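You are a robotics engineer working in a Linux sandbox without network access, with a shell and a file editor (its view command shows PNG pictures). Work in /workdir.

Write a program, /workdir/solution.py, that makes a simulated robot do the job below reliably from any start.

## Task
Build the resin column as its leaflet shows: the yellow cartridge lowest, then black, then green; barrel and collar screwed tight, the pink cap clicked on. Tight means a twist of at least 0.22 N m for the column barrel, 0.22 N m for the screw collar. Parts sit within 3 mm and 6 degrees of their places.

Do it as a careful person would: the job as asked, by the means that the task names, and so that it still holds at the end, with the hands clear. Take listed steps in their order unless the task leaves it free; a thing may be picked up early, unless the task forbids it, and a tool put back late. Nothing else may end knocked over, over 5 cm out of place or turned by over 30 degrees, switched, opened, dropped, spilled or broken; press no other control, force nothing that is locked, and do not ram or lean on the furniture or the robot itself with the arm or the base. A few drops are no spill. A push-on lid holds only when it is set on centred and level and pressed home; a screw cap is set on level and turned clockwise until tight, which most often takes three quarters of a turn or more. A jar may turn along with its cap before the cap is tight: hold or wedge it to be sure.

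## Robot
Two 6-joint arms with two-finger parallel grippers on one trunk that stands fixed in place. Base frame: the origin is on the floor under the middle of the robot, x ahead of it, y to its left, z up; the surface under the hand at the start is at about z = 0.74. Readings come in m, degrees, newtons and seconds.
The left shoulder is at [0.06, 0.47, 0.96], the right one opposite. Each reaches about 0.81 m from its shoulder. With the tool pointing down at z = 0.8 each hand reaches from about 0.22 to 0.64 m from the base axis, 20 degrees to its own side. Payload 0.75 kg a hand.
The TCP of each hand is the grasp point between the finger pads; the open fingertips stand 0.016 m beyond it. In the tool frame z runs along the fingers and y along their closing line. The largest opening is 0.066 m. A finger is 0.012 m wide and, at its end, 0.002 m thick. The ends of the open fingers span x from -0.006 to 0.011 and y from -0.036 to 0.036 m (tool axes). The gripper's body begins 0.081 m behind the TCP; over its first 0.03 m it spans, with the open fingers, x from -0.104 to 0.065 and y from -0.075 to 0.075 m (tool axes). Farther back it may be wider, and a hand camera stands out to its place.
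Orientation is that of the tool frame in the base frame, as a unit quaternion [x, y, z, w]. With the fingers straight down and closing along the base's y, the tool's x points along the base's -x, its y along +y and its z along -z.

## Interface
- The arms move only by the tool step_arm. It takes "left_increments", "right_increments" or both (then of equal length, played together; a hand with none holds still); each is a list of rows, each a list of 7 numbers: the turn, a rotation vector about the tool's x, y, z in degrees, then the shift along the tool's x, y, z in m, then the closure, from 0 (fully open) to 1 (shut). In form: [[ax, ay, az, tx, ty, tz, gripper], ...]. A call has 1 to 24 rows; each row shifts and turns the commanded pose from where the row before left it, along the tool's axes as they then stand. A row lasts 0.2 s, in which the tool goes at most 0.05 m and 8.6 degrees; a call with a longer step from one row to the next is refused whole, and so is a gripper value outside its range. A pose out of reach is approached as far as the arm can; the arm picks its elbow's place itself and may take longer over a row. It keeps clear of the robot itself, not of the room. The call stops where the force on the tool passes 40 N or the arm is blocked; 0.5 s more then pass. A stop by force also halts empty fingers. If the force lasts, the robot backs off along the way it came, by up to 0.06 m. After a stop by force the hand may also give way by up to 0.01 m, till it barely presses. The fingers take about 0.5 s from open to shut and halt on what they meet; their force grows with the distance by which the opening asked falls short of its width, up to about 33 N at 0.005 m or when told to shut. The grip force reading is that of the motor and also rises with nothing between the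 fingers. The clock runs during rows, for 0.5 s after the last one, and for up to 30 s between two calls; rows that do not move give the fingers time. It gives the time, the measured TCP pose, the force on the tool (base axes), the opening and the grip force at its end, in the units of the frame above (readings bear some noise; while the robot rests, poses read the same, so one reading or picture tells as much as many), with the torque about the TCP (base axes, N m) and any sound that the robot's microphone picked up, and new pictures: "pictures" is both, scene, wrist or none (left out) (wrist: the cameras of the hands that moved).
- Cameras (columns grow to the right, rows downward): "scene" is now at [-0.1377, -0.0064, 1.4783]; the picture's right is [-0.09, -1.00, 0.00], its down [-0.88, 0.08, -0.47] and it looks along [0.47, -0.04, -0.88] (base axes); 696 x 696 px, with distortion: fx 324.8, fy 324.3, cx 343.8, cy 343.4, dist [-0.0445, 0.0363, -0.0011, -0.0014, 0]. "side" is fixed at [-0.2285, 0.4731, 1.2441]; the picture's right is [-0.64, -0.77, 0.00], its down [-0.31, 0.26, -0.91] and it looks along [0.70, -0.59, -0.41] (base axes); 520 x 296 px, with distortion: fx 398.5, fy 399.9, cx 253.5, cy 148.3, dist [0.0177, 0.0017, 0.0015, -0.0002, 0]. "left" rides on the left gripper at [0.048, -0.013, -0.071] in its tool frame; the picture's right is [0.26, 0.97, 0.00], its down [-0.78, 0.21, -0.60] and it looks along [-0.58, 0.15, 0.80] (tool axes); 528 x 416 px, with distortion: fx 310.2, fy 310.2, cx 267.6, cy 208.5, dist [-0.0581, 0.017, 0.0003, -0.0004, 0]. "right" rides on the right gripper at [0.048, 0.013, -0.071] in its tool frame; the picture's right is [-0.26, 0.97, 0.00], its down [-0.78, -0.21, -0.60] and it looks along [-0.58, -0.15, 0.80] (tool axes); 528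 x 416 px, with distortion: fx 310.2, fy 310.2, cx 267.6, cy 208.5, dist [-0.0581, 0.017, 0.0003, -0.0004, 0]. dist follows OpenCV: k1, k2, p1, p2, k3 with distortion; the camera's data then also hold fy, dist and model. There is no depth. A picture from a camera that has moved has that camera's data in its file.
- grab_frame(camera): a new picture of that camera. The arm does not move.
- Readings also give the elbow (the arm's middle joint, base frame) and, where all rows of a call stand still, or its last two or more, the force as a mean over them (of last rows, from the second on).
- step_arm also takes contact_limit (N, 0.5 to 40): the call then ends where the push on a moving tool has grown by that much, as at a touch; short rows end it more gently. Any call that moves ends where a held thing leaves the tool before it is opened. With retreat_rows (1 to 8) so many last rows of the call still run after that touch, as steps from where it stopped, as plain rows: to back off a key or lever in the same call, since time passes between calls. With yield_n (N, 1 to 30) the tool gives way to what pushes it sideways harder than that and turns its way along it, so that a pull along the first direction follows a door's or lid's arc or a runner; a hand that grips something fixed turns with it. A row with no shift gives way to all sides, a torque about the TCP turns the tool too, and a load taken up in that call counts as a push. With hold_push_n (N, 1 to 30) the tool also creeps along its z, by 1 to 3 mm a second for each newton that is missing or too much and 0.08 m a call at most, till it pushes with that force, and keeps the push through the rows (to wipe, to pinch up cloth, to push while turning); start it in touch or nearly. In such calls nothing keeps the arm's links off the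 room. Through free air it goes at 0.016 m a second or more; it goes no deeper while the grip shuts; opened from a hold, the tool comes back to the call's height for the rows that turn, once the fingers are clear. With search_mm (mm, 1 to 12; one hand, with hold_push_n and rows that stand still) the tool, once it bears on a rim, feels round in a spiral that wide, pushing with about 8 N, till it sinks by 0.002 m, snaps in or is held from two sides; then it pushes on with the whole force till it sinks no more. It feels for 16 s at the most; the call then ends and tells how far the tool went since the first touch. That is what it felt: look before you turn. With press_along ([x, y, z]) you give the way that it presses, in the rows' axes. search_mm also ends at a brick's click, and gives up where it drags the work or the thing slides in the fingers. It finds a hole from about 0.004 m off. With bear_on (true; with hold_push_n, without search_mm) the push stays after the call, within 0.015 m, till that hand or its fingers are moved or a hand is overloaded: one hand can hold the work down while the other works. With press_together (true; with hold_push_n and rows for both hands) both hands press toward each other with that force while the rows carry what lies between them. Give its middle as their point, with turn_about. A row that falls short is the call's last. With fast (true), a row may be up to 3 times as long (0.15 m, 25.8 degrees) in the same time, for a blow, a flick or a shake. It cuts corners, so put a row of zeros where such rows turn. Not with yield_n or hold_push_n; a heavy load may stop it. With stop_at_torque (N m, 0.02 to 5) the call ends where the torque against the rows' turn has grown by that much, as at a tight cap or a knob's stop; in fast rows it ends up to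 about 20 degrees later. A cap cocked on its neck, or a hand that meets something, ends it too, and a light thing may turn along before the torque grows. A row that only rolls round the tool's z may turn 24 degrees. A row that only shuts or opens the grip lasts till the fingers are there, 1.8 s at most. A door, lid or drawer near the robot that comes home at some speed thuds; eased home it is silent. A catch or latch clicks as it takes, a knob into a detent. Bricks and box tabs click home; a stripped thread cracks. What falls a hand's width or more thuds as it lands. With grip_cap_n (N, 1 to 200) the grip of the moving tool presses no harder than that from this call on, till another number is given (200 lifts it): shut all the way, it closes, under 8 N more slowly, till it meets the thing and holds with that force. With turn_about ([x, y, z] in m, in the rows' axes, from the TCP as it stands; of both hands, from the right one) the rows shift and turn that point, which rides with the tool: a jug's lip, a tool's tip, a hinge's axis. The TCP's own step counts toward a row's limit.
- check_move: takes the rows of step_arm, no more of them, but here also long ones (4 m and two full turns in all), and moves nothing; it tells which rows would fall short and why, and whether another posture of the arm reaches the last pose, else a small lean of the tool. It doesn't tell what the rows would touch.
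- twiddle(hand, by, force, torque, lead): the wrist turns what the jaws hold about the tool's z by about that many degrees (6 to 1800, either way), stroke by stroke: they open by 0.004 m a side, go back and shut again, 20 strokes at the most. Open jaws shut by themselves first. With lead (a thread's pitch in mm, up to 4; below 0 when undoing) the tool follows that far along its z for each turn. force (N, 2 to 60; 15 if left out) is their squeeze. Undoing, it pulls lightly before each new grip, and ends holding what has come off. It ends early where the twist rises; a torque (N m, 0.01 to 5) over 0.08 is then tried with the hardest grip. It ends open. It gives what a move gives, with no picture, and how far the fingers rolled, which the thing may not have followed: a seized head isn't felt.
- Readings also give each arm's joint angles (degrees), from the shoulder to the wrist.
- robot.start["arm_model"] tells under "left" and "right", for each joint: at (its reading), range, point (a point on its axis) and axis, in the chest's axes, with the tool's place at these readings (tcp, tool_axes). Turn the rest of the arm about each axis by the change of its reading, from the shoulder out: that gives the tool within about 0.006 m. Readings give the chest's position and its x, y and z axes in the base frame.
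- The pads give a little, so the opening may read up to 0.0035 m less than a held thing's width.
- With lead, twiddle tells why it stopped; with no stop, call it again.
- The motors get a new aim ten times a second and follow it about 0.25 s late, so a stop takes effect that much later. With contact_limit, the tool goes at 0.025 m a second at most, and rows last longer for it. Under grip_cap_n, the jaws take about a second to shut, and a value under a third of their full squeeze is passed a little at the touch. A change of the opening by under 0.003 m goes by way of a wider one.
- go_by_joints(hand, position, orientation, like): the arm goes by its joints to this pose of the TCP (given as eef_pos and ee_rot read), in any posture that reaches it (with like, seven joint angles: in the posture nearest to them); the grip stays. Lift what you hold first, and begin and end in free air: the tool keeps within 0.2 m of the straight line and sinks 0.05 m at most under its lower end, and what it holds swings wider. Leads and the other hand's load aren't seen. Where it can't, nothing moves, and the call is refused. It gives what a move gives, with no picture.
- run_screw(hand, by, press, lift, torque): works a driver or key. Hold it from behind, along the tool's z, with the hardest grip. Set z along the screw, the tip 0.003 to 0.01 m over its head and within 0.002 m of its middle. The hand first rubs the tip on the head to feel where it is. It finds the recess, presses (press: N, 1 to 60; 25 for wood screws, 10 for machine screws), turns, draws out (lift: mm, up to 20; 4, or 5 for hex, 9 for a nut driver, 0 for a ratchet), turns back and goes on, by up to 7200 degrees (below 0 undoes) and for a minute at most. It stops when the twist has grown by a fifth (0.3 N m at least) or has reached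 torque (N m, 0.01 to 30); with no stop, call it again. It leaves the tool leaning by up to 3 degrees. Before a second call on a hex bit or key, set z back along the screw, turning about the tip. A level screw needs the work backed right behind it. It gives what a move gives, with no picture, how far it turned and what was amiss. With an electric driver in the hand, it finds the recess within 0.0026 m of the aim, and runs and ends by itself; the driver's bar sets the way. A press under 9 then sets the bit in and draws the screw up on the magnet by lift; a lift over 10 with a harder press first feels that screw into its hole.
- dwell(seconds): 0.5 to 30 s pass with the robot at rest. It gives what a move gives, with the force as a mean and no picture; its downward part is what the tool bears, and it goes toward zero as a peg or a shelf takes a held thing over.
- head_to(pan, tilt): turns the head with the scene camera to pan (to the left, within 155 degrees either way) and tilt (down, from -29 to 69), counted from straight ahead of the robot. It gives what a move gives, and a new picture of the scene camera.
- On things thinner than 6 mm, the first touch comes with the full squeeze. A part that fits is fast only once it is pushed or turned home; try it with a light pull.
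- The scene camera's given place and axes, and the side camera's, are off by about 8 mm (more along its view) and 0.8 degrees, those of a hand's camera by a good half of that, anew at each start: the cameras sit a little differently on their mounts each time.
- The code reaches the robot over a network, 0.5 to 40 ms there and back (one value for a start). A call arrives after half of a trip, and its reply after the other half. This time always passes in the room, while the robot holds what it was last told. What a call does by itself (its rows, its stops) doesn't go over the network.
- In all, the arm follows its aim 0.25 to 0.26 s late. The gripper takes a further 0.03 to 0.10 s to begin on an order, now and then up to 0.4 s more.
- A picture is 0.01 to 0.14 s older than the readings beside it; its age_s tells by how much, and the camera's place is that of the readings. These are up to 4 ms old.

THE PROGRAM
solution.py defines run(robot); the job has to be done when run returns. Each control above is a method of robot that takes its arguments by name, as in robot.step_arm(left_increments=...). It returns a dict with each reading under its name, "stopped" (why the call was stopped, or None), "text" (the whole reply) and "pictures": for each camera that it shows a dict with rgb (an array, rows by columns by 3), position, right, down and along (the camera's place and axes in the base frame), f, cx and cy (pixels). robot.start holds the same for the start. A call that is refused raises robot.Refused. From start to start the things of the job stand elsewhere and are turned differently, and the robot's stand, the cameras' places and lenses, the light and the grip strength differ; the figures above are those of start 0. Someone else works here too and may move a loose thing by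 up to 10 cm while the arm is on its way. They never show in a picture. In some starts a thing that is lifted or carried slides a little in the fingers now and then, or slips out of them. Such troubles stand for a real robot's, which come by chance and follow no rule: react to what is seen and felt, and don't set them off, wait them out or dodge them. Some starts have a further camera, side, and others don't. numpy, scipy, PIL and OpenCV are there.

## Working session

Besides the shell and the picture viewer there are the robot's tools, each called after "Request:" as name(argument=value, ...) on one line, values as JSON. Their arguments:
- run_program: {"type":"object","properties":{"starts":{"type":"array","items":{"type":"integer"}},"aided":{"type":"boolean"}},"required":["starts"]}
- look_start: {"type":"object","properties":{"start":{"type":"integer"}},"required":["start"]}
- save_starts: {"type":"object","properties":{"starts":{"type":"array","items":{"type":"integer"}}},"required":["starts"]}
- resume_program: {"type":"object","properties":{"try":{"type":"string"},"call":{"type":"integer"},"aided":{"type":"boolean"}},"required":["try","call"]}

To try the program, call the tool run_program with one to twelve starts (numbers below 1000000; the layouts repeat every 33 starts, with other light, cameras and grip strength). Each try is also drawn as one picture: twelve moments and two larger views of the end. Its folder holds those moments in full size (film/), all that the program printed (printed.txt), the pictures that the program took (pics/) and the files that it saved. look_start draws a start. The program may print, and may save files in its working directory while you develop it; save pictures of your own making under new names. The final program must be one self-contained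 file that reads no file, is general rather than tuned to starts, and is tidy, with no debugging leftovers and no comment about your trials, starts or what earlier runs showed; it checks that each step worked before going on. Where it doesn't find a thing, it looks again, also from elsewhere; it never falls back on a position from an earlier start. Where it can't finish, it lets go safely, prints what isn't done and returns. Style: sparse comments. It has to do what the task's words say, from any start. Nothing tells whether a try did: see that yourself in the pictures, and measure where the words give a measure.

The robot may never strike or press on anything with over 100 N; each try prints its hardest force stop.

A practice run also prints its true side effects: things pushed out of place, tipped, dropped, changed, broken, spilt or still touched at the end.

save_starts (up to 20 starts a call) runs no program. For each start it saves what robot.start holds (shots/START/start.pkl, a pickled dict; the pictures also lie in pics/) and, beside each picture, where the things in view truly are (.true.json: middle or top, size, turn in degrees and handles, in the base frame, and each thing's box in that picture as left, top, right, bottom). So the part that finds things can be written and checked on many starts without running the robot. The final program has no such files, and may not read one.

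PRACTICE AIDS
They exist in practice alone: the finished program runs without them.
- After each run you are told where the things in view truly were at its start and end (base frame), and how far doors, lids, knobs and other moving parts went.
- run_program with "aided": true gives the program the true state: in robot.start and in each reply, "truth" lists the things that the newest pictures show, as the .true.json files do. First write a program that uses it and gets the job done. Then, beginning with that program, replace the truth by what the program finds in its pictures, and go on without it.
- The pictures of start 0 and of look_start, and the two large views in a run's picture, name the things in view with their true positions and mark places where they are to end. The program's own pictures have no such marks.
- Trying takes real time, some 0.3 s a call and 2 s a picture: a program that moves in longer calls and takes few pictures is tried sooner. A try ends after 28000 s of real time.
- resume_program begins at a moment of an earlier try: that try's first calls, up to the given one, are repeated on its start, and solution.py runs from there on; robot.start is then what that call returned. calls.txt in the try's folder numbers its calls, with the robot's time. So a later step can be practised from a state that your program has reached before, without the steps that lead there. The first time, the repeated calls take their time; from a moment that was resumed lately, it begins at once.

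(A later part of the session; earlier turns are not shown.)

View /tmp/a.png

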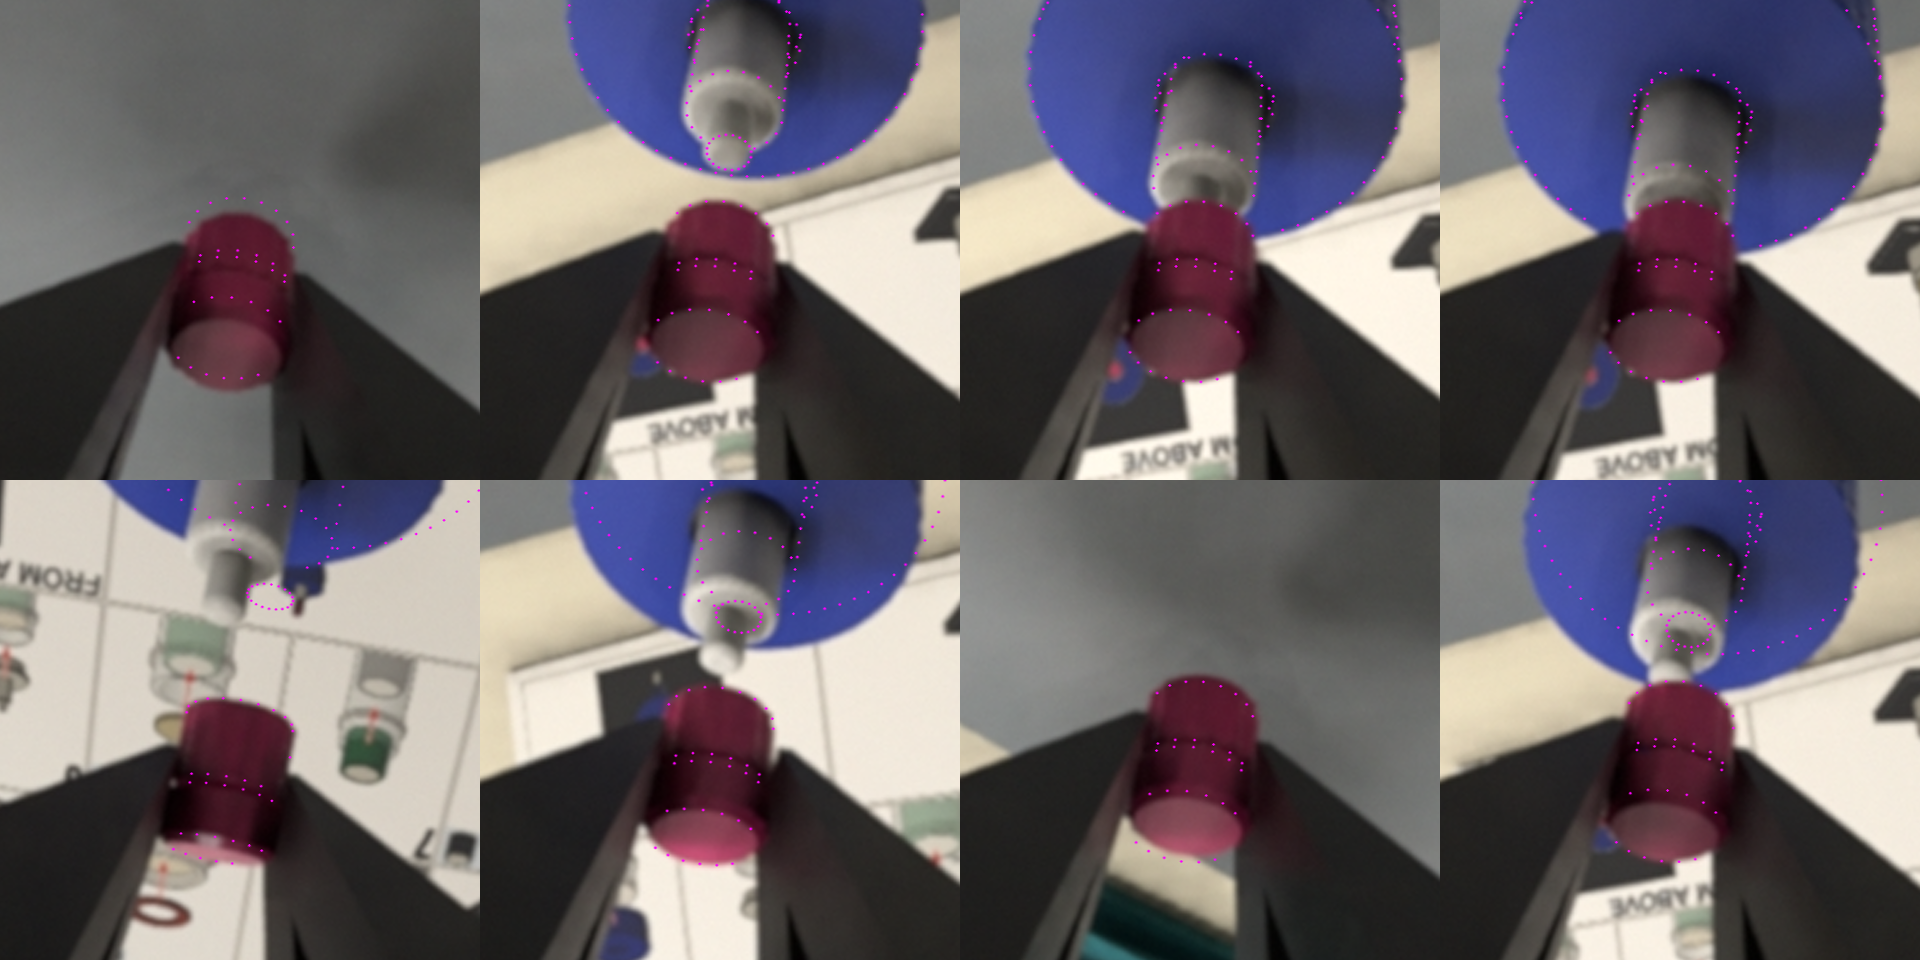

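```bash
cd /workdir; ls; wc src/*; cat build.sh; cat src/a_geo.py src/b_shapes.py
```

```text
__pycache__
build.sh
data
dev
pics
runs
shots
solution.py
src
start0
summ.py
  104   440  3015 src/a_geo.py
  162  1038  7294 src/b_shapes.py
  149  1130  7878 src/c_vision.py
  162   897  7319 src/d_arm.py
   58   343  2478 src/e_calib.py
  248  1769 12899 src/f_plan.py
  216  1373 10799 src/g_look.py
  163  1007  8780 src/h_scout.py
  310  1526 13606 src/i_job.py
 1572  9523 74068 total
#!/bin/bash
# build.sh [extra dev files]
cd /workdir; cat src/[a-y]_*.py "$@" > solution.py; python -m py_compile solution.py && wc -l solution.py
from collections import namedtuple
from functools import cached_property, lru_cache
from itertools import product

import numpy as np
import cv2
from scipy.spatial.transform import Rotation

# Lengths are in mm; poses are 4 x 4 matrices in the base frame.
SHOULDER = {'left': np.array([60., 470, 960]), 'right': np.array([60., -470, 960])}
UPPER, FORE, HAND = 305.9, 300.0, 199.7
FLANGE = np.array([[0, 0, 1], [0, 1, 0], [-1, 0, 0.]])
UP = np.array([0, 0, 1.])


def unit(v):
    v = np.asarray(v, float)
    return v / (np.linalg.norm(v, axis=-1, keepdims=True) + 1e-12)


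def rot(degrees):
    return cv2.Rodrigues(np.radians(np.asarray(degrees, float)))[0]


def frame(p=(0, 0, 0), R=None):
    T = np.eye(4)
    T[:3, 3] = p
    if R is not None:
        T[:3, :3] = R
    return T


def upright(z, azimuth=0):
    return frame([0, 0, z], rot([0, 0, azimuth]))


def inv(T):
    return frame(-T[:3, :3].T @ T[:3, 3], T[:3, :3].T)


def put(T, points):
    return np.asarray(points, float) @ T[:3, :3].T + T[:3, 3]


def step(x):
    return frame(x[:3], rot(x[3:6]))


def unstep(T):
    return np.r_[T[:3, 3], Rotation.from_matrix(T[:3, :3]).as_rotvec(degrees=True)]


def span(A, B):
    """The distance and the angle between two poses."""
    return np.linalg.norm(unstep(inv(A) @ B).reshape(2, 3), axis=1)


def lean(azimuth, tilt):
    """Tool axes: the fingers point down and lean towards the azimuth, closing level."""
    return rot([0, 0, azimuth]) @ rot([0, 180 - tilt, 0])


def tilt_of(T):
    return np.degrees(np.arccos(np.clip(T[2, 2], -1, 1)))


def levelled(T):
    """T turned about its own z till its y is level."""
    return T @ upright(0, np.degrees(np.arctan2(-T[2, 1], -T[2, 0])) if tilt_of(T) > 3 else
                       -np.degrees(np.arctan2(T[1, 0], T[0, 0])))


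def forward(hand, q):
    R = rot([0, 0, q[0]]) @ rot([0, q[1], 0])
    p = SHOULDER[hand] + R[:, 2] * UPPER
    R = R @ rot([0, q[2] - 90, 0])
    p = p + R[:, 0] * FORE
    R = R @ rot([q[3], 0, 0]) @ rot([0, q[4], 0])
    return frame(p + R[:, 0] * HAND, R @ rot([q[5], 0, 0]) @ FLANGE)


def bearing(hand, point):
    d = point - SHOULDER[hand]
    return np.degrees(np.arctan2(d[1], d[0]))


def stretch(hand, T):
    return np.linalg.norm(T[:3, 3] - HAND * T[:3, 2] - SHOULDER[hand])


def inverse(hand, T):
    w = T[:3, 3] - HAND * T[:3, 2] - SHOULDER[hand]
    elbow = np.arccos(np.clip((w @ w - UPPER ** 2 - FORE ** 2) / (2 * UPPER * FORE), -1, 1))
    pitch = np.arctan2(np.hypot(w[0], w[1]), w[2])
    pitch -= np.arctan2(FORE * np.sin(elbow), UPPER + FORE * np.cos(elbow))
    q = np.degrees([np.arctan2(w[1], w[0]), pitch, elbow])
    M = (rot([0, 0, q[0]]) @ rot([0, q[1] + q[2] - 90, 0])).T @ T[:3, :3] @ FLANGE.T
    wrist = [np.arctan2(M[1, 0], -M[2, 0]), np.arccos(np.clip(M[0, 0], -1, 1)), np.arctan2(M[0, 1], M[0, 2])]
    return np.r_[q, np.degrees(wrist)]


def blend(A, B, s):
    turn = unstep(inv(A) @ B)[3:]
    return frame(A[:3, 3] + s * (B[:3, 3] - A[:3, 3]), A[:3, :3] @ rot(s * turn))


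def circle(r, z, n):
    a = (np.arange(n) + .5) * 2 * np.pi / n
    return np.c_[r * np.cos(a), r * np.sin(a), np.full(n, z)], np.c_[-np.sin(a), np.cos(a), np.zeros(n)]


def line(a, b, n):
    a, b = np.array(a, float), np.array(b, float)
    return a + (np.arange(n)[:, None] + .5) / n * (b - a), np.tile(unit(b - a), (n, 1))


def joined(pieces):
    return [np.concatenate(column) for column in zip(*pieces)]


class Shape:
    """A turned part on the origin, axis up.

    Tubes and glass are (bore, radius, bottom, top), rings are visible edges (radius, height) and walls are
    visible flanks (radius, bottom, top). Marks tell its ends apart: (lighter ring, darker ring, log contrast).
    """

    def __init__(self, tubes, rings, walls=(), glass=(), marks=()):
        self.tubes, self.rings, self.walls, self.marks = tubes, rings, walls, marks
        self.bulk = [*tubes, *glass]
        self.radius = max(t[1] for t in self.bulk)
        self.height = max(t[3] for t in self.bulk)
        self.middle = self.height / 2 * UP
        self.edges = joined([circle(r, z, int(np.clip(3 * r, 20, 60))) for r, z in rings])

    @classmethod
    def stack(cls, layers):
        """One shape made of (shape, height) layers."""
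        return cls([(a, b, low + z, top + z) for s, z in layers for a, b, low, top in s.tubes],
                   [(r, level + z) for s, z in layers for r, level in s.rings],
                   [(r, low + z, top + z) for s, z in layers for r, low, top in s.walls])

    def turned(self, T, degrees):
        """The pose T, turned about the shape's middle."""
        return T @ frame(self.middle, rot(degrees)) @ frame(-self.middle)

    def hides(self, points, eye, skin=.35):
        hidden = np.zeros(len(points), bool)
        d = eye - points
        dz = np.where(abs(d[:, 2]) < 1e-6, 1e-6, d[:, 2])
        a = (d[:, :2] ** 2).sum(1) + 1e-9
        b = (points[:, :2] * d[:, :2]).sum(1)
        c = (points[:, :2] ** 2).sum(1)
        for bore, radius, bottom, top in self.tubes:
            ends = (np.array([[bottom + skin], [top - skin]]) - points[:, 2]) / dz
            t0, t1 = np.maximum(ends.min(0), 0), np.minimum(ends.max(0), 1)
            t = np.stack([np.minimum(np.maximum(-b / a, t0), t1), t0, t1])
            r2 = a * t * t + 2 * b * t + c
            inside = r2.max(0) > ((bore + skin) ** 2 if bore else -1)
            hidden |= (t1 > t0) & (r2[0] < (radius - skin) ** 2) & inside
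        return hidden

    @cached_property
    def skin(self):
        """Points on the solid surface, and their normals."""
        pieces = []
        for bore, radius, bottom, top in self.tubes:
            for r, (z, side) in product(np.linspace(bore, radius, 4)[1:3], ((top, 1), (bottom, -1))):
                pieces.append((circle(r, z, 10)[0], np.tile(side * UP, (10, 1))))
            for z in np.linspace(bottom, top, int(top - bottom) // 7 + 2)[1:-1]:
                pieces.append((circle(radius, z, 20)[0], circle(1, 0, 20)[0]))
        return joined(pieces)

    @cached_property
    def rims(self):
        return np.concatenate([circle(t[1], z, 20)[0] for t in self.bulk for z in t[2:]])

    def outline(self, eye):
        pieces = [self.edges]
        for r, bottom, top in self.walls:
            spread = np.arccos(r / max(r, np.hypot(eye[0], eye[1])))
            for a in np.arctan2(eye[1], eye[0]) + np.array([-spread, spread]):
                x, y = r * np.cos(a), r * np.sin(a)
                pieces.append(line([x, y, bottom], [x, y, top], int(np.clip((top - bottom) / 2.5, 3, 24))))
        points, tangents = joined(pieces)
        seen = ~self.hides(points, eye)
        return points[seen], tangents[seen]


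class Foot(Shape):
    def outline(self, eye):
        pieces = [Shape.outline(self, eye)]
        for quarter in range(4):
            R = rot([0, 0, 90 * quarter])
            e = eye @ R
            if e[0] < PLATE - 5:
                x, z = PLATE - FILLET, PLATE_TOP - FILLET
                d = unit([e[0] - x, 0, e[2] - z])
                points, tangents = line([x, 5 - x, z], [x, x - 5, z], 16)
                points = (points + FILLET * np.array([d[2], 0, -d[0]])) @ R.T
                seen = ~self.hides(points, eye)
                pieces.append((points[seen], tangents[seen] @ R.T))
        return joined(pieces)


class Fingers:
    """Both fingers in the tool frame."""

    def __init__(self, opening):
        self.gap = opening / 2

    def outline(self, eye):
        pieces = []
        for side in (-1, 1):
            far = [[-1.65 - .354 * d, side * (self.gap + .097 * d), TIP - d] for d in (2, 45)]
            near = [[8.18 + .202 * d, side * (self.gap + 1.8 + .433 * d), TIP - d] for d in (2, 32)]
            end = [[x, side * self.gap, TIP] for x in (0, 6.7)]
            pieces += [line(*far, 25), line(*near, 25), line(*end, 8)]
        return joined(pieces)

    def hides(self, points, eye, margin=1.5):
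        hidden = np.zeros(len(points), bool)
        for side in (-1, 1):
            normals = np.array([[0, 0, 1], [-1, 0, .354], [1, 0, .202], [0, -side, -.097], [0, side, .433]])
            limits = np.array([0, 1.65, 8.18, -self.gap, self.gap + 1.8]) + margin
            room = limits - (points - [0, 0, TIP]) @ normals.T
            rate = (eye - points) @ normals.T
            t = room / np.where(abs(rate) < 1e-9, 1e-9, rate)
            hidden |= np.where(rate < 0, t, 0).max(1).clip(0) < np.where(rate >= 0, t, 1).min(1).clip(None, 1)
        return hidden


TIP = 16.65
PLATE, PLATE_TOP, FILLET = 55, 16, 3
RIM, SOCKET = 58, 46
TABLE, BOARD = 740, 8

FOOT = Foot([(20.45, 24.5, SOCKET, RIM), (20.45, 25, SOCKET, RIM - .5), (0, 25, 0, SOCKET)],
            [(20.45, RIM), (25, RIM - .5), (25, PLATE_TOP)], [(25, 24, 56)])
PEDESTAL = Shape([*FOOT.tubes, (0, PLATE + 4, 0, PLATE_TOP)], FOOT.rings)


def disc(radius, height, bore=0):
    rings = [(radius, height), (radius, 0)] + ([(bore, height), (bore, 0)] if bore else [])
    return Shape([(bore, radius, 0, height)], rings)


CARTRIDGE = Shape([(0, 16, 1.2, 28.8), (0, 14.8, 0, 30)], [(12.8, 30), (14.8, 30), (16, 28.8), (16, 1.2), (14.8, 0)],
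                  [(16, 3, 27)], marks=[((8, 30), (14.2, 30), .6)])
SHAPES = {
    'large frit': disc(20, 4),
    'seal ring': disc(20, 3, 12.5),
    'column barrel': Shape([(20, 23, 88, 91)],
                           [(20, 106), (16.5, 106), (20, 91), (23, 91), (20, 88), (23, 88), (20, 0), (16.5, 0)],
                           [(20, 5, 80)], glass=[(16.5, 20, 0, 106)]),
    'yellow cartridge': CARTRIDGE,
    'black cartridge': CARTRIDGE,
    'green cartridge': CARTRIDGE,
    'small frit': disc(16, 4),
    'column head': Shape([(0, 16, 0, 10), (0, 20, 10, 13), (0, 6.35, 13, 33), (0, 3, 33, 41)],
                         [(20, 13), (20, 10), (16, 0), (6.35, 33), (6.35, 13), (2.8, 41)], [(6.35, 15, 31)]),
    'screw collar': Shape([(8, 25, 16, 20), (20.5, 25, 0, 16)], [(25, 20), (8, 20), (8, 16), (25, 0), (20.5, 0)], [(25, 2, 18)]),
    'luer cap': Shape([(0, 6.5, 8, 15), (3.3, 6.5, 1, 8), (0, 5.5, 8, 16), (3.3, 5.5, 0, 8)],
                      [(6.3, 15.8), (6.5, 10.1), (6.5, 9.1), (6.3, .2), (3.3, 0)], [(6.5, 2, 14)],
                      marks=[((4.8, 0), (1.5, 0), .3), ((6.5, 11.8), (6.5, 9.6), .12), ((6.5, 7.4), (6.5, 9.6), .12)]),
}
```

```bash
cd /workdir; cat src/c_vision.py src/d_arm.py
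```

```text
# Middle and half range of red over green, blue over both, and lightness: logarithms, against the board's grey.
PAINTS = {
    'white': ([.04, -.08, .4], [.07, .065, 1.1]), 'clear': ([.01, -.04, .55], [.11, .1, .7]),
    'cream': ([.09, -.26, .5], [.08, .08, .8]),
    'red': ([.8, -.55, -.2], [.4, .27, 1]), 'pink': ([1, -.05, -.1], [.7, .27, 1.3]),
    'yellow': ([.18, -1.2, -.2], [.22, .75, 1.2]), 'green': ([-.6, -.08, -.5], [.45, .25, 1.1]),
    'blue': ([-.15, .8, -.5], [.27, .5, 1.3]), 'black': ([.02, 0, -1.5], [.18, .2, .95]),
}
Match = namedtuple('Match', 'score pose')


def slopes(rgb, blur):
    """The products xx, xy and yy of the colour gradient, so scaled that faint edges count too."""
    soft = cv2.GaussianBlur(rgb, (0, 0), blur)
    gx, gy = cv2.Sobel(soft, -1, 1, 0) / 8, cv2.Sobel(soft, -1, 0, 1) / 8
    products = np.stack([(gx * gx).mean(2), (gx * gy).mean(2), (gy * gy).mean(2)])
    return products / (products[0] + products[2] + 4)


class Picture:
    def __init__(self, data, arm=None):
        self.rgb = np.ascontiguousarray(data['rgb'], np.float32)
        self.focal = np.array([data['f'], data.get('fy', data['f'])])
        self.centre = np.array([data['cx'], data['cy']])
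        self.dist = np.array(data.get('dist', [0] * 5), float)
        self.size = np.array(self.rgb.shape[1::-1])
        axes = np.array([data['right'], data['down'], data['along']], float).T
        self.given = frame(1000 * np.array(data['position']), Rotation.from_matrix(axes).as_matrix())
        self.arm = arm
        if arm:
            self.q, self.mount, self.fingers = arm.q.copy(), arm.mount, Fingers(arm.opening)
            self.load = arm.held and (arm.held.shape, arm.grasp.copy())

    @cached_property
    def pose(self):
        return self.arm.true(self.q) @ self.mount if self.arm else self.given

    def pixels(self, points):
        """Pixels of points in the camera's frame, and which of them lie in the picture."""
        xy = points[..., :2] / np.maximum(points[..., 2:], 1)
        x, y = xy[..., 0], xy[..., 1]
        k1, k2, p1, p2, k3 = self.dist
        r2 = x * x + y * y
        k = 1 + r2 * (k1 + r2 * (k2 + r2 * k3))
        bent = np.stack([x * k + 2 * p1 * x * y + p2 * (r2 + 2 * x * x),
                         y * k + 2 * p2 * x * y + p1 * (r2 + 2 * y * y)], -1)
        uv = bent * self.focal + self.centre
        return uv, (points[..., 2] > 15) & (r2 < 3) & ((uv > 3) & (uv < self.size - 4)).all(-1)

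    def sample(self, uv, image=None):
        uv = uv.astype(np.float32)
        return cv2.remap(self.rgb if image is None else image, uv[..., 0], uv[..., 1], cv2.INTER_LINEAR,
                         borderMode=cv2.BORDER_REPLICATE)

    @cached_property
    def tones(self):
        r, g, b = np.log((cv2.GaussianBlur(self.rgb, (0, 0), .8) + 6) / (self.arm.grey + 6)).transpose(2, 0, 1)
        return np.dstack([r - g, b - (r + g) / 2, (r + g + b) / 3]).astype(np.float32)

    def painted(self, uv, paint):
        middle, half = np.float32(PAINTS[paint])
        return np.exp(-np.square(np.square((self.sample(uv, self.tones) - middle) / half)).sum(-1))

    def shows(self, points, shape=None, others=()):
        """Pixels of points in the camera's frame, and which of them nothing hides."""
        uv, ok = self.pixels(points)
        ok[ok] = ~self.screened(points[ok], shape)
        for other, T in others:
            back = inv(T) @ self.pose
            ok[ok] = ~other.hides(put(back, points[ok]), back[:3, 3], -.5)
        return uv, ok

    def screened(self, points, shape=None):
        """Which points of the camera's frame lie behind the fingers or behind what they hold."""
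        if not self.arm or isinstance(shape, Fingers):
            return np.zeros(len(points), bool)
        hidden = self.fingers.hides(put(self.mount, points), self.mount[:3, 3])
        if self.load and self.load[0] is not shape:
            back = inv(self.load[1]) @ self.mount
            hidden |= self.load[0].hides(put(back, points), back[:3, 3], -1.5)
        return hidden

    def trace(self, shape, C, others=()):
        """The outline of a shape whose pose in the camera's frame is C: points, pixels and normals."""
        points, tangents = shape.outline(inv(C)[:3, 3])
        uv, ok = self.shows(put(C, points), shape, others)
        along = unit(self.pixels(put(C, points + .1 * tangents))[0] - uv)
        return points[ok], uv[ok], along[ok, ::-1] * [-1, 1]

    def edges(self, uv, normals, band):
        """Offset of the best colour edge across each outline point, and how clear and parallel that edge is."""
        k = np.arange(-band - 1.5, band + 1.6, .5)
        comb = uv[:, None] + k[:, None] * normals[:, None]
        before, middle, after = (self.sample(comb + s * (normals[:, ::-1] * [-1, 1])[:, None]) for s in (-1.4, 0, 1.4))
        strip = (before + middle + after) / 3
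        slope = (strip[:, 4:] - strip[:, :-4] + strip[:, 3:-1] - strip[:, 1:-3]) / 2
        g, k = np.sqrt((slope ** 2).mean(2)), k[3:-3]
        peak = (g[:, 1:-1] >= g[:, :-2]) & (g[:, 1:-1] > g[:, 2:])
        merit = peak * np.sqrt(g[:, 1:-1]) * np.exp(-(k / band) ** 2)
        i, rows = merit.argmax(1), np.arange(len(uv))
        a, b, c = g[rows, i], g[rows, i + 1], g[rows, i + 2]
        askew = ((after - before)[rows, i + 3] ** 2).mean(1)
        sure = np.clip(b / 10, 0, 1) * (merit.max(1) > 0) * b * b / (b * b + askew + 1e-6)
        return k[i] + (.25 * (a - c) / np.minimum(a - 2 * b + c, -1e-6)).clip(-.5, .5), sure

    def evidence(self, shape, C, band, others=()):
        """Normal equations for a small step of the shape in its own frame, and each edge's agreement."""
        points, uv, normals = self.trace(shape, C, others)
        if len(points) < 6:
            return np.zeros((6, 6)), np.zeros(6), np.zeros(0)
        offset, sure = self.edges(uv, normals, band)
        seen = put(C, points)
        across = normals * self.focal / seen[:, 2:]
        pull = np.c_[across, -(across * seen[:, :2]).sum(1) / seen[:, 2]] @ C[:3, :3]
        J = np.c_[pull, np.radians(np.cross(points, pull))]
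        weight = sure ** 2 / (1 + (4 * offset / band) ** 2) / max(1, band / 2) ** 2
        return J.T @ (weight[:, None] * J), J.T @ (weight * offset), sure * np.exp(-(offset / 1.5) ** 2)

    def shift(self, shape, C, reach, others=()):
        """C moved across the view to where its outline best meets edges, within reach pixels."""
        _, uv, normals = self.trace(shape, C, others)
        if len(uv) < 6:
            return C
        padded = np.pad(slopes(self.rgb, 1.3), ((0, 0), (reach, reach), (reach, reach)))
        n = 2 * reach + 1
        score = np.zeros((n, n))
        for (x, y), (a, b) in zip(uv.round().astype(int), normals):
            xx, xy, yy = padded[:, y:y + n, x:x + n]
            score += (a * a - .3) * xx + 2 * a * b * xy + (b * b - .3) * yy
        best = np.array(np.unravel_index(score.argmax(), score.shape))[::-1] - reach
        depth = put(C, [0, 0, getattr(shape, 'height', 0) / 2])[2]
        return frame(np.r_[best / self.focal * depth, 0]) @ C


def fit(shape, views, T, spread, bands=(6, 3, 2), others=(), prior=None, camera=None):
    """Fits a pose to the edges in the pictures. Spread is the prior's, in the shape's frame; with a camera pose
    given, T is in that frame of reference."""
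    prior = T if prior is None else prior
    stiffness = np.diag(1 / np.asarray(spread, float) ** 2)
    for band in np.repeat(bands, 2):
        H, g, agreement = stiffness.copy(), stiffness @ unstep(inv(T) @ prior), []
        for picture in views:
            h, b, a = picture.evidence(shape, inv(picture.pose if camera is None else camera) @ T, band, others)
            H, g = H + h, g + b
            agreement += list(a)
        T = T @ step(np.linalg.solve(H, g))
    return Match(sum(agreement) / (len(agreement) + 5), T)


MOUNT = {'left': [48, -13, -71, -31.2, -23.96, 72.36], 'right': [48, 13, -71, -25.68, -33.37, 100.8]}
MAX_STRETCH = 594
FRICTION = np.array([.13, .7, .33, .15, .17, .12])  # degrees by which a sliding joint trails its aim
STIFFNESS = np.array([92, 265, 227, 70, 165, 9.3])  # N m a radian
FULL_OPENING = 66.


class Setback(Exception):
    """A step went wrong and may be tried again."""


class Missing(Exception):
    """The job cannot go on."""


def sag(q):
    forearm = np.cos(np.radians(q[1] + q[2] - 90))
    hand = np.cos(np.radians(q[1] + q[2] - 90 + q[4] * np.cos(np.radians(q[3]))))
    return np.array([0, .43 * np.sin(np.radians(q[1])) + .8 * forearm + .2 * hand,
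                     .42 * forearm + .3 * hand, 0, .15 * hand, 0])


class Arm:
    """One arm. q are its joints as read; the true tool and camera follow from the calibrated offsets."""

    def __init__(self, robot, name):
        self.robot, self.name, self.side = robot, name, np.sign(SHOULDER[name][1])
        self.errors = np.zeros(12)
        self.held = self.grasp = self.grey = None
        self.closure, self.clicks = 0., 0
        self.take(robot.start)

    @property
    def mount(self):
        return step(MOUNT[self.name]) @ step(self.errors[6:])

    @property
    def pose(self):
        return self.true(self.q)

    @property
    def gripping(self):
        return abs(self.opening - self.held.width + 1) < 3.5

    def true(self, q):
        return forward(self.name, q + self.errors[:6])

    def joints(self, T):
        return inverse(self.name, T) - self.errors[:6]

    def take(self, reply):
        self.reply = reply
        axes = Rotation.from_quat(reply[self.name + '_ee_rot']).as_matrix()
        self.q = inverse(self.name, frame(1000 * np.array(reply[self.name + '_eef_pos']), axes))
        self.opening = 1000 * reply[self.name + '_opening']
        self.roll_torque = axes[:, 2] @ reply[self.name + '_wrist_torque']
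        self.clicks += 'click' in reply['text'] or 'snap' in reply['text']

    def anchor(self):
        """Gives the arm an absolute aim, so that the steps that follow can be counted from it."""
        T = forward(self.name, self.q - sag(self.q))
        position, quaternion = (T[:3, 3] / 1000).round(4), Rotation.from_matrix(T[:3, :3]).as_quat().round(3)
        self.aim = frame(1000 * position, Rotation.from_quat(quaternion).as_matrix())
        self.take(self.robot.go_by_joints(hand=self.name, position=position.tolist(), orientation=quaternion.tolist(),
                                          like=self.reply[self.name + '_joint angles']))

    def jacobian(self, q, point):
        """Motion of a point of the tool frame (mm) and of the tool's axes (degrees) for a degree of each joint."""
        T = self.true(q)
        moved = [self.true(q + d) for d in np.eye(6) / 100]
        return 100 * np.array([np.r_[put(B, point) - put(T, point), T[:3, :3] @ unstep(inv(T) @ B)[3:]] for B in moved]).T

    def strain(self, q, point, push, twist=0):
        """Joint leads that press a point down with push (N) and twist it clockwise (N m)."""
        J = self.jacobian(q, point)
        return -np.degrees((np.degrees(J[2]) / 1000 * push + J[5] * twist) / STIFFNESS)

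    def send(self, rows, look=False, **options):
        for i in range(0, len(rows), 24):
            pictures = 'wrist' if look and i + 24 >= len(rows) else 'none'
            batch = [row + [self.closure] for row in rows[i:i + 24]]
            self.take(self.robot.step_arm(**{self.name + '_increments': batch}, pictures=pictures, **options))
            if self.reply['stopped']:
                why = self.reply['stopped']
                self.anchor()
                raise Setback(why)
        return Picture(self.reply['pictures'][self.name], self) if look else None

    def play(self, targets, look=False, **options):
        """Aims the joints at each target in turn, with the sag allowed for; may return a picture."""
        rows = []
        for q in targets:
            B = forward(self.name, q - sag(q))
            for left in range(int(max(span(self.aim, B) / [48, 8.3])) + 1, 0, -1):
                x = unstep(inv(self.aim) @ blend(self.aim, B, 1 / left))
                turn, shift = x[3:].round(2), (x[:3] / 1000).round(4)  # the robot's own resolution
                rows.append([*turn.tolist(), *shift.tolist()])
                self.aim = self.aim @ step(np.r_[1000 * shift, turn])
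        return self.send(rows, look, **options)

    def follow(self, poses, look=False, push=0, **options):
        """Goes through the poses, one a row, leading each joint by its friction."""
        path = np.array([self.q] + [self.joints(T) for T in poses])
        lead, targets = np.zeros(6), []
        for q, change in zip(path[1:], np.diff(path, axis=0)):
            lead = np.where(abs(change) > .02, np.sign(change) * FRICTION, lead)
            extra = self.strain(q, [0, 0, TIP], push) if push else 0
            targets += [q - change + .8 * lead + extra] * (not targets) + [q + lead + extra]
        return self.play(targets + targets[-1:] + [path[-1]], look, **options)

    def go(self, *waypoints, speed=120, look=False, **options):
        poses, A = [], self.pose
        for B in waypoints:
            n = int(max(span(A, B) * [1, 4]) / speed * 5) + 2
            poses += [self.within(blend(A, B, s * (.5 + s * (1.5 - s)))) for s in np.arange(1, n + 1) / n]
            A = B
        return self.follow(poses, look, **options)

    def within(self, T):
        w = T[:3, 3] - HAND * T[:3, 2] - SHOULDER[self.name]
        excess = np.linalg.norm(w) - MAX_STRETCH - 4
        return frame(-max(excess, 0) * unit(w * [1, 1, 0])) @ T

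    def settle(self, point, goal, level=.5, height=.8, tries=10):
        """Nudges the big joints till a point of the tool frame is at the goal."""
        trim = np.zeros(3)
        for attempt in range(tries):
            miss = goal - put(self.pose, point)
            if np.hypot(miss[0], miss[1]) < level * (1 + attempt / tries) and abs(miss[2]) < height:
                return True
            J = self.jacobian(self.q, point)[:3, :3]
            turn = np.linalg.solve(J, miss)
            needed = np.linalg.norm(J * turn / [[level], [level], [height]], axis=0) > .6
            trim = .7 * trim + .3 * turn * needed * (attempt > 0)
            lead = (np.sign(turn) * FRICTION[:3] + trim) * needed
            target = self.q + np.r_[turn, 0, 0, 0]
            self.play([target + np.r_[lead, 0, 0, 0]] * 2 + [target])
        return False

    def wait(self, rows=1, look=False, **options):
        return self.send([[0.] * 6] * rows, look, **options)

    def spread(self, opening=FULL_OPENING):
        """Sets the opening that the fingers take during the next rows."""
        self.closure = float(np.clip(1 - opening / FULL_OPENING, 0, 1))

    def open(self, opening=FULL_OPENING, look=False):
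        self.spread(opening)
        return self.wait(2, look)

    def shut(self, force, look=False):
        self.closure = 1.
        return self.wait(2, look, grip_cap_n=force)

    def let_go(self):
        part, self.held = self.held, None
        part.pose, part.sure = self.pose @ self.grasp, False
        self.open(part.opening)
        self.go(self.within(frame(35 * UP) @ self.pose), speed=70)
        self.spread()
```

```bash
cd /workdir; cat src/e_calib.py src/f_plan.py
```

```text
ERROR_SPREAD = np.array([1, .7, .7, 2, 1, 1.5, 3, 3, 7, .5, .5, .5])
VIEW_NOISE = np.diag([.15, .15, .15, .08, .08, .08]) ** 2


class Calibration:
    """Joint offsets, camera mounts and the foot's pose, from all sightings of the foot and the fingers."""

    def __init__(self, arms, foot):
        self.arms, self.guess = arms, foot
        self.place = np.zeros(4)
        self.sightings, self.misfit = [], 0

    @property
    def foot(self):
        return self.guess @ step([*self.place[:3], 0, 0, self.place[3]])

    def expected(self, arm, q):
        return inv(arm.mount) if q is None else inv(arm.true(q) @ arm.mount) @ self.foot

    def add(self, picture, shape, reach=0, others=()):
        """Adds a sighting of the foot (or of the fingers); tells whether the shape was there."""
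        q = None if isinstance(shape, Fingers) else picture.q
        C = self.expected(picture.arm, q)
        if reach:
            C = picture.shift(shape, C, reach, others)
        spread = [4, 4, 4, 1.5, 1.5, 1.5] if reach else [1, 1, 1, .5, .5, .5]
        bands = (24, 12, 6, 3, 2) if q is None else (10, 5, 3, 2) if reach else (4, 2)
        agreement, C = fit(shape, [picture], C, spread, bands, others, camera=np.eye(4))
        H, g, edges = picture.evidence(shape, C, 2, others)
        if agreement < .5 or edges.sum() < 30:
            return False
        soften = np.linalg.inv(np.eye(6) + H @ VIEW_NOISE)
        self.sightings.append((picture.arm, q, C, soften @ H, soften @ g))
        self.solve()
        return True

    def solve(self):
        def assign(x):
            self.place = x[24:]
            for i, arm in enumerate(self.arms):
                arm.errors = x[12 * i:12 * i + 12]

        def misfits(x):
            assign(x)
            return np.array([unstep(inv(C) @ self.expected(arm, q)) for arm, q, C, _, _ in self.sightings])

        x = np.concatenate([arm.errors for arm in self.arms] + [self.place])
        stiffness = 1 / np.r_[ERROR_SPREAD, ERROR_SPREAD, 20, 20, 8, 3] ** 2
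        for _ in range(2):
            now = misfits(x)
            slopes = np.stack([(misfits(x + d) - now) * 100 for d in np.eye(len(x)) / 100], -1)
            H, g = np.diag(stiffness), -stiffness * x
            for (_, _, _, h, b), J, e in zip(self.sightings, slopes, now):
                H, g = H + J.T @ h @ J, g + J.T @ (b - h @ e)
            x = x + np.linalg.solve(H, g)
        self.misfit = np.linalg.norm(misfits(x)[:, :2], axis=1).max()


# Where each part is pinched: height on the part, its width there, depth behind the fingertips, force.
GRIPS = {
    'large frit': (2.3, 40, .5, 12), 'seal ring': (1.8, 40, .5, 12), 'small frit': (2.3, 32, .5, 12),
    'yellow cartridge': (23, 32, 3.5, 15), 'black cartridge': (23, 32, 3.5, 15), 'green cartridge': (23, 32, 3.5, 15),
    'column barrel': (101, 40, 3.5, 20), 'column head': (25, 13, 3.5, 15),
    'screw collar': (12, 50, 3.5, 20), 'luer cap': (10, 13, 2.5, 15),
}
COLOURS = {
    'large frit': 'cream', 'seal ring': 'red', 'column barrel': 'clear', 'yellow cartridge': 'yellow',
    'black cartridge': 'black', 'green cartridge': 'green', 'small frit': 'cream', 'column head': 'white',
    'screw collar': 'blue', 'luer cap': 'pink',
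}
# Height of each part's underside in the finished column, over the foot's underside.
SEATS = {
    'large frit': 46, 'seal ring': 50, 'column barrel': 53, 'yellow cartridge': 53, 'black cartridge': 83,
    'green cartridge': 113, 'small frit': 143, 'column head': 149, 'screw collar': 146, 'luer cap': 183,
}
# Height of the underside as the part meets what it goes into or over; the barrel's top for the others.
MOUTHS = {'large frit': RIM, 'seal ring': RIM, 'column barrel': RIM, 'screw collar': 162, 'luer cap': 190}
BARREL_TOP = 159
JOINT_LOW, JOINT_HIGH = np.array([-170, -85, 10, -165, -100, -168]), np.array([170, 77, 150, 165, 118, 168])

Move = namedtuple('Move', 'cost arm tilt azimuth spot turn sweep')
NO_MOVE = Move(np.inf, *[None] * 6)


class Part:
    def __init__(self, name):
        self.name, self.shape, self.seat = name, SHAPES[name], SEATS[name]
        self.height, self.width, self.depth, self.force = GRIPS[name]
        self.mouth = MOUTHS.get(name, BARREL_TOP)
        self.paint = COLOURS[name]
        self.thin = self.shape.height < 6
        self.screwed = name in ('column barrel', 'screw collar')
        self.outer = self.screwed or name == 'column head'
        self.inner = self.thin or self.shape is CARTRIDGE
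        self.pose = None
        self.sure = self.fitted = self.fast = False
        self.turned = 0

    @property
    def centre(self):
        return put(self.pose, self.shape.middle)

    @property
    def opening(self):
        return min(self.width + 16, FULL_OPENING)

    def hold(self, azimuth, tilt):
        """The tool's pose in the part's frame."""
        pinch = [3.3 + 3.9 * np.clip(tilt / 20, -1, 1) * self.thin, 0, TIP - self.depth]
        return frame([0, 0, self.height], lean(azimuth, tilt)) @ frame(-np.array(pinch))


def allowed(q):
    return (q > JOINT_LOW).all() and (q < JOINT_HIGH).all() and abs(q[4]) > 12


@lru_cache
def hand_spheres(opening):
    balls = []
    for side in (-1, 1):
        for d in (1, 5, 11, 20, 32, 46, 62, 80):
            r = .9 + .168 * min(d, 60)
            y = side * (opening / 2 + .097 * d + r)
            balls += [[x, y, TIP - d, r] for x in np.linspace(r - 1.65 - .354 * min(d, 60), 8.18 + .202 * d - r, 3)]
    balls += [[x, y, -102, 22] for x in (-14, 14) for y in (-56, -28, 0, 28, 56)]
    balls += [[x, y, z, 25] for x in (-50, -80) for y in (-9, 9) for z in (-106, -132)]
    balls += [[48, y, -73, 19] for y in (-13, 13)] + [[0, 0, z, 40] for z in (-140, -170, -200)]
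    return np.array(balls, float)


class Room:
    """What the hands have to keep clear of."""

    def __init__(self, parts, foot=None):
        self.parts = parts
        self.foot = self.board = foot
        self.rails = []

    @property
    def axis(self):
        return frame(self.foot[:3, 3])

    def floor(self, points, margin=0):
        """The height of the table, the board or the foot's plate under the points."""
        board = (abs(put(inv(self.board), points)[..., :2] + [30, 0]) - [135, 270]).max(-1) < margin
        plate = abs(put(inv(self.foot), points)[..., :2]).max(-1) - PLATE < margin
        return self.board[2, 3] + np.where(plate, PLATE_TOP, -BOARD * ~board)

    def off_axis(self, point):
        return np.linalg.norm((point - self.foot[:3, 3])[..., :2], axis=-1)

    def flat(self, T, radius):
        return np.ptp(self.floor(put(T, circle(radius, 0, 12)[0]))) == 0

    def move_foot(self, T):
        self.foot = frame([*T[:2, 3], self.board[2, 3]], rot([0, 0, unstep(T)[5]]))
        for part in self.parts:
            if part.fitted:
                part.pose = self.axis @ upright(part.seat)

    def posts(self, ignore=()):
        """Upright cylinders round everything: x, y, radius, top."""
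        x, y, z = self.foot[:3, 3]
        posts = [[x, y, 25, z + RIM], [*put(self.foot, [-35, 0, 0])[:2], 12, z + 36]]
        for part in self.parts:
            if part.pose is not None and part not in ignore:
                points = put(part.pose, part.shape.rims)
                reach = np.hypot(*(points[:, :2] - part.centre[:2]).T).max()
                posts.append([*part.centre[:2], reach, points[:, 2].max()])
        return np.array(posts)

    def clearance(self, arm, T, balls, posts, strays=()):
        """Gaps from the hand at T to the posts, to the table (where strays may be anywhere) and to the leaflet."""
        q = arm.joints(T)
        elbow = SHOULDER[arm.name] + UPPER * (rot([0, 0, q[0]]) @ rot([0, q[1], 0]))[:, 2]
        forearm = np.linspace(T[:3, 3] - HAND * T[:3, 2], elbow, 8)
        points = np.r_[put(T, balls[:, :3]), forearm]
        radii = np.r_[balls[:, 3], np.full(8, 36)]
        aside = np.linalg.norm(points[:, None, :2] - posts[:, :2], axis=2) - posts[:, 2]
        above = points[:, 2:] - posts[:, 3]
        gaps = np.where((aside > 0) & (above > 0), np.hypot(aside, above), np.maximum(aside, above))
        x, y, z = (points - self.board[:3, 3]).T
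        off_plate = self.off_axis(points) + radii > 65
        clutter = np.maximum(45 * (abs(y) > 285), max([part.shape.height for part in strays] + [0]) * off_plate)
        table = points[:, 2] - self.floor(points, radii + 1) - clutter
        leaflet = 125 + .4 * z - x
        return [(gap - radii).min() for gap in (gaps.min(1), table, leaflet)]

    def cost(self, arm, T, opening, posts, lifts=(0, 25)):
        """How awkward it is to work at T; infinite where it cannot be done."""
        raised = [frame(lift * UP) @ T for lift in lifts]
        far = max(stretch(arm.name, A) for A in raised)
        q = arm.joints(T)
        if far > MAX_STRETCH or not allowed(q):
            return np.inf
        balls = hand_spheres(opening)
        things, table, leaflet = np.min([self.clearance(arm, A, balls, posts) for A in raised], 0)
        if things < 3 or table < .3:
            return np.inf
        return (max(0, far - 570) + 2 * max(0, 15 - things) + 1.5 * max(0, -leaflet) + max(0, 35 - abs(q[4]))
                + .1 * abs(q[5]) + .1 * abs(q[3]))

    def roomy(self, arm, T):
        """Whether the arm can take what it holds to T."""
        gaps = self.clearance(arm, T, hand_spheres(arm.held.width), self.posts([arm.held]))
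        return stretch(arm.name, T) < MAX_STRETCH + 4 and allowed(arm.joints(T)) and min(gaps[:2]) > 0

    def route(self, arm, B):
        """Waypoints to B: up, across at the lowest height that is clear, and down."""
        A, balls = arm.pose, hand_spheres(FULL_OPENING)
        if arm.held:
            balls = np.r_[balls, np.pad(put(arm.grasp, arm.held.shape.rims), ((0, 0), (0, 1)))]
        posts = self.posts([arm.held])
        loose = [part for part in self.parts if not (part.fitted or part.turned or part is arm.held)]
        for z in np.arange(max(A[2, 3], B[2, 3]), 1150, 15):
            ends = [arm.within(frame((z - T[2, 3]) * UP) @ T) for T in (A, B)]
            n = int(np.linalg.norm(unstep(inv(A) @ B) * [1, 1, 1, 2, 2, 2]) / 15) + 2
            path = [arm.within(blend(*ends, s)) for s in np.linspace(0, 1, n)]
            gaps = np.array([self.clearance(arm, T, balls, posts, loose)[:2] for T in path])
            if (gaps.min(0) >= np.minimum(12, gaps[[0, -1]].min(0) - .5)).all() and gaps.min() > 2:
                break
        return [T for T, end in zip(ends, (A, B)) if abs(T[2, 3] - end[2, 3]) > 1] + [B]


class Planner:
    """Chooses the arm and the grasp, and a spot to set a part down where it can't be fitted in one go."""

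    def __init__(self, arms, room):
        self.arms, self.room = arms, room

    def grasp(self, arm, part, pose, tilt, posts):
        """The cheapest azimuth for holding the part at this pose: (cost, azimuth)."""
        options = [(np.inf, 0)]
        for azimuth in range(-180, 180, 15):
            T = pose @ part.hold(azimuth, tilt)
            if T[2, 2] < -.5 and abs(T[2, 1]) < .4:
                options.append((self.room.cost(arm, T, part.opening, posts) + 60 * abs(T[2, 1]), azimuth))
        return min(options)

    def fitting(self, arm, part, tilt, posts):
        """The cheapest way to bring the part to the column: (cost, azimuth, degrees to turn from there)."""
        turns = bearing(arm.name, self.room.foot[:3, 3]) + np.arange(60, -61, -10)
        mouth = self.room.axis @ upright(part.mouth)
        costs = [self.room.cost(arm, mouth @ part.hold(turn, tilt), part.opening, posts, (5, 15)) for turn in turns]
        steps = range(4, 12) if part.screwed else [0]
        return min((max(costs[i:i + n + 1]) + (400 / n if n else 0) + .3 * tilt + 2 * max(0, tilt - 30), turns[i], 10 * n)
                   for n in steps for i in range(len(turns) - n))

    def direct(self, part, pose, posts, endings):
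        moves = []
        for (arm, tilt), (cost, turn, sweep) in endings.items():
            if cost < np.inf:
                more, azimuth = self.grasp(arm, part, pose, tilt, posts)
                moves.append(Move(cost + more, arm, tilt, azimuth, None, turn, sweep))
        return min(moves, key=lambda move: move.cost, default=NO_MOVE)

    def spots(self, posts):
        """A few free places on the board, the handiest first."""
        grid = put(self.room.board, [[x, y, 0] for x in range(-135, 70, 15) for y in range(-225, 226, 15)])
        taken = np.array([*posts[:, :3], *self.room.rails, [*self.room.foot[:2, 3], 72]])
        free = (np.linalg.norm(grid[:, None, :2] - taken[:, :2], axis=2) - taken[:, 2]).min(1)
        far = np.max([np.linalg.norm(grid - shoulder, axis=1) for shoulder in SHOULDER.values()], 0)
        chosen = []
        for i in np.argsort(far - 5 * np.minimum(free, 55)):
            if free[i] > 32 and len(chosen) < 4 and all(np.linalg.norm(grid[i] - spot) > 50 for spot in chosen):
                chosen.append(grid[i])
        return chosen

    def relays(self, part, posts, endings, lying):
        tilts = [side * t for side in (1, -1) for t in (range(45, 140, 15) if lying else range(10, 56, 5))]
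        picks = {(arm, t): self.grasp(arm, part, part.pose, t, posts) for arm in self.arms for t in tilts}
        for spot in self.spots(posts):
            for yaw in range(0, 360, 45) if lying else [0]:
                pose = frame(spot)
                if lying:
                    pose = frame(spot + part.shape.radius * UP, rot([0, 0, yaw]) @ rot([0, 90, 0]))
                    pose = pose @ frame(-part.shape.middle)
                    onward = min(self.grasp(arm, part, pose, t, posts)[0] for arm in self.arms for t in (-45, 45))
                else:
                    onward = self.direct(part, pose, posts, endings).cost
                for (arm, tilt), (cost, azimuth) in picks.items():
                    if cost + onward < np.inf:
                        more, turn = self.grasp(arm, part, pose, tilt, posts)
                        yield Move(cost + more + onward + 45, arm, tilt, azimuth, pose, turn, 0)

    def firm_grip(self, arm, part):
        """The azimuth and tilt for the last twist: steep, so that the wrist's roll gives it and feels it."""
        posts, straight = self.room.posts([part]), bearing(arm.name, self.room.foot[:3, 3])
        seat = self.room.axis @ upright(part.seat)
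        return min(product(straight + np.arange(-30, 31, 10), range(0, 50, 5)), key=lambda grip: (
            self.room.cost(arm, seat @ part.hold(*grip), part.opening, posts, (6,))
            + 4 * grip[1] + .5 * abs(grip[0] - straight)))

    def plan(self, part, tall=False, aside=False):
        """The next move for the part. Tall: as if the column stood already; aside: to a spot in any case."""
        posts = self.room.posts([part])
        endings = {(arm, t): self.fitting(arm, part, t, posts) for arm in self.arms for t in range(10, 46, 5)}
        if tall:
            posts = np.r_[posts, [[*self.room.foot[:2, 3], 25, self.room.foot[2, 3] + part.mouth]]]
        best = NO_MOVE if aside else self.direct(part, part.pose, posts, endings)
        for lying in (False, True):
            if best.cost > (1e6 if lying else 90):
                best = min([best, *self.relays(part, posts, endings, lying)], key=lambda move: move.cost)
        return best if best.cost < np.inf else None
```

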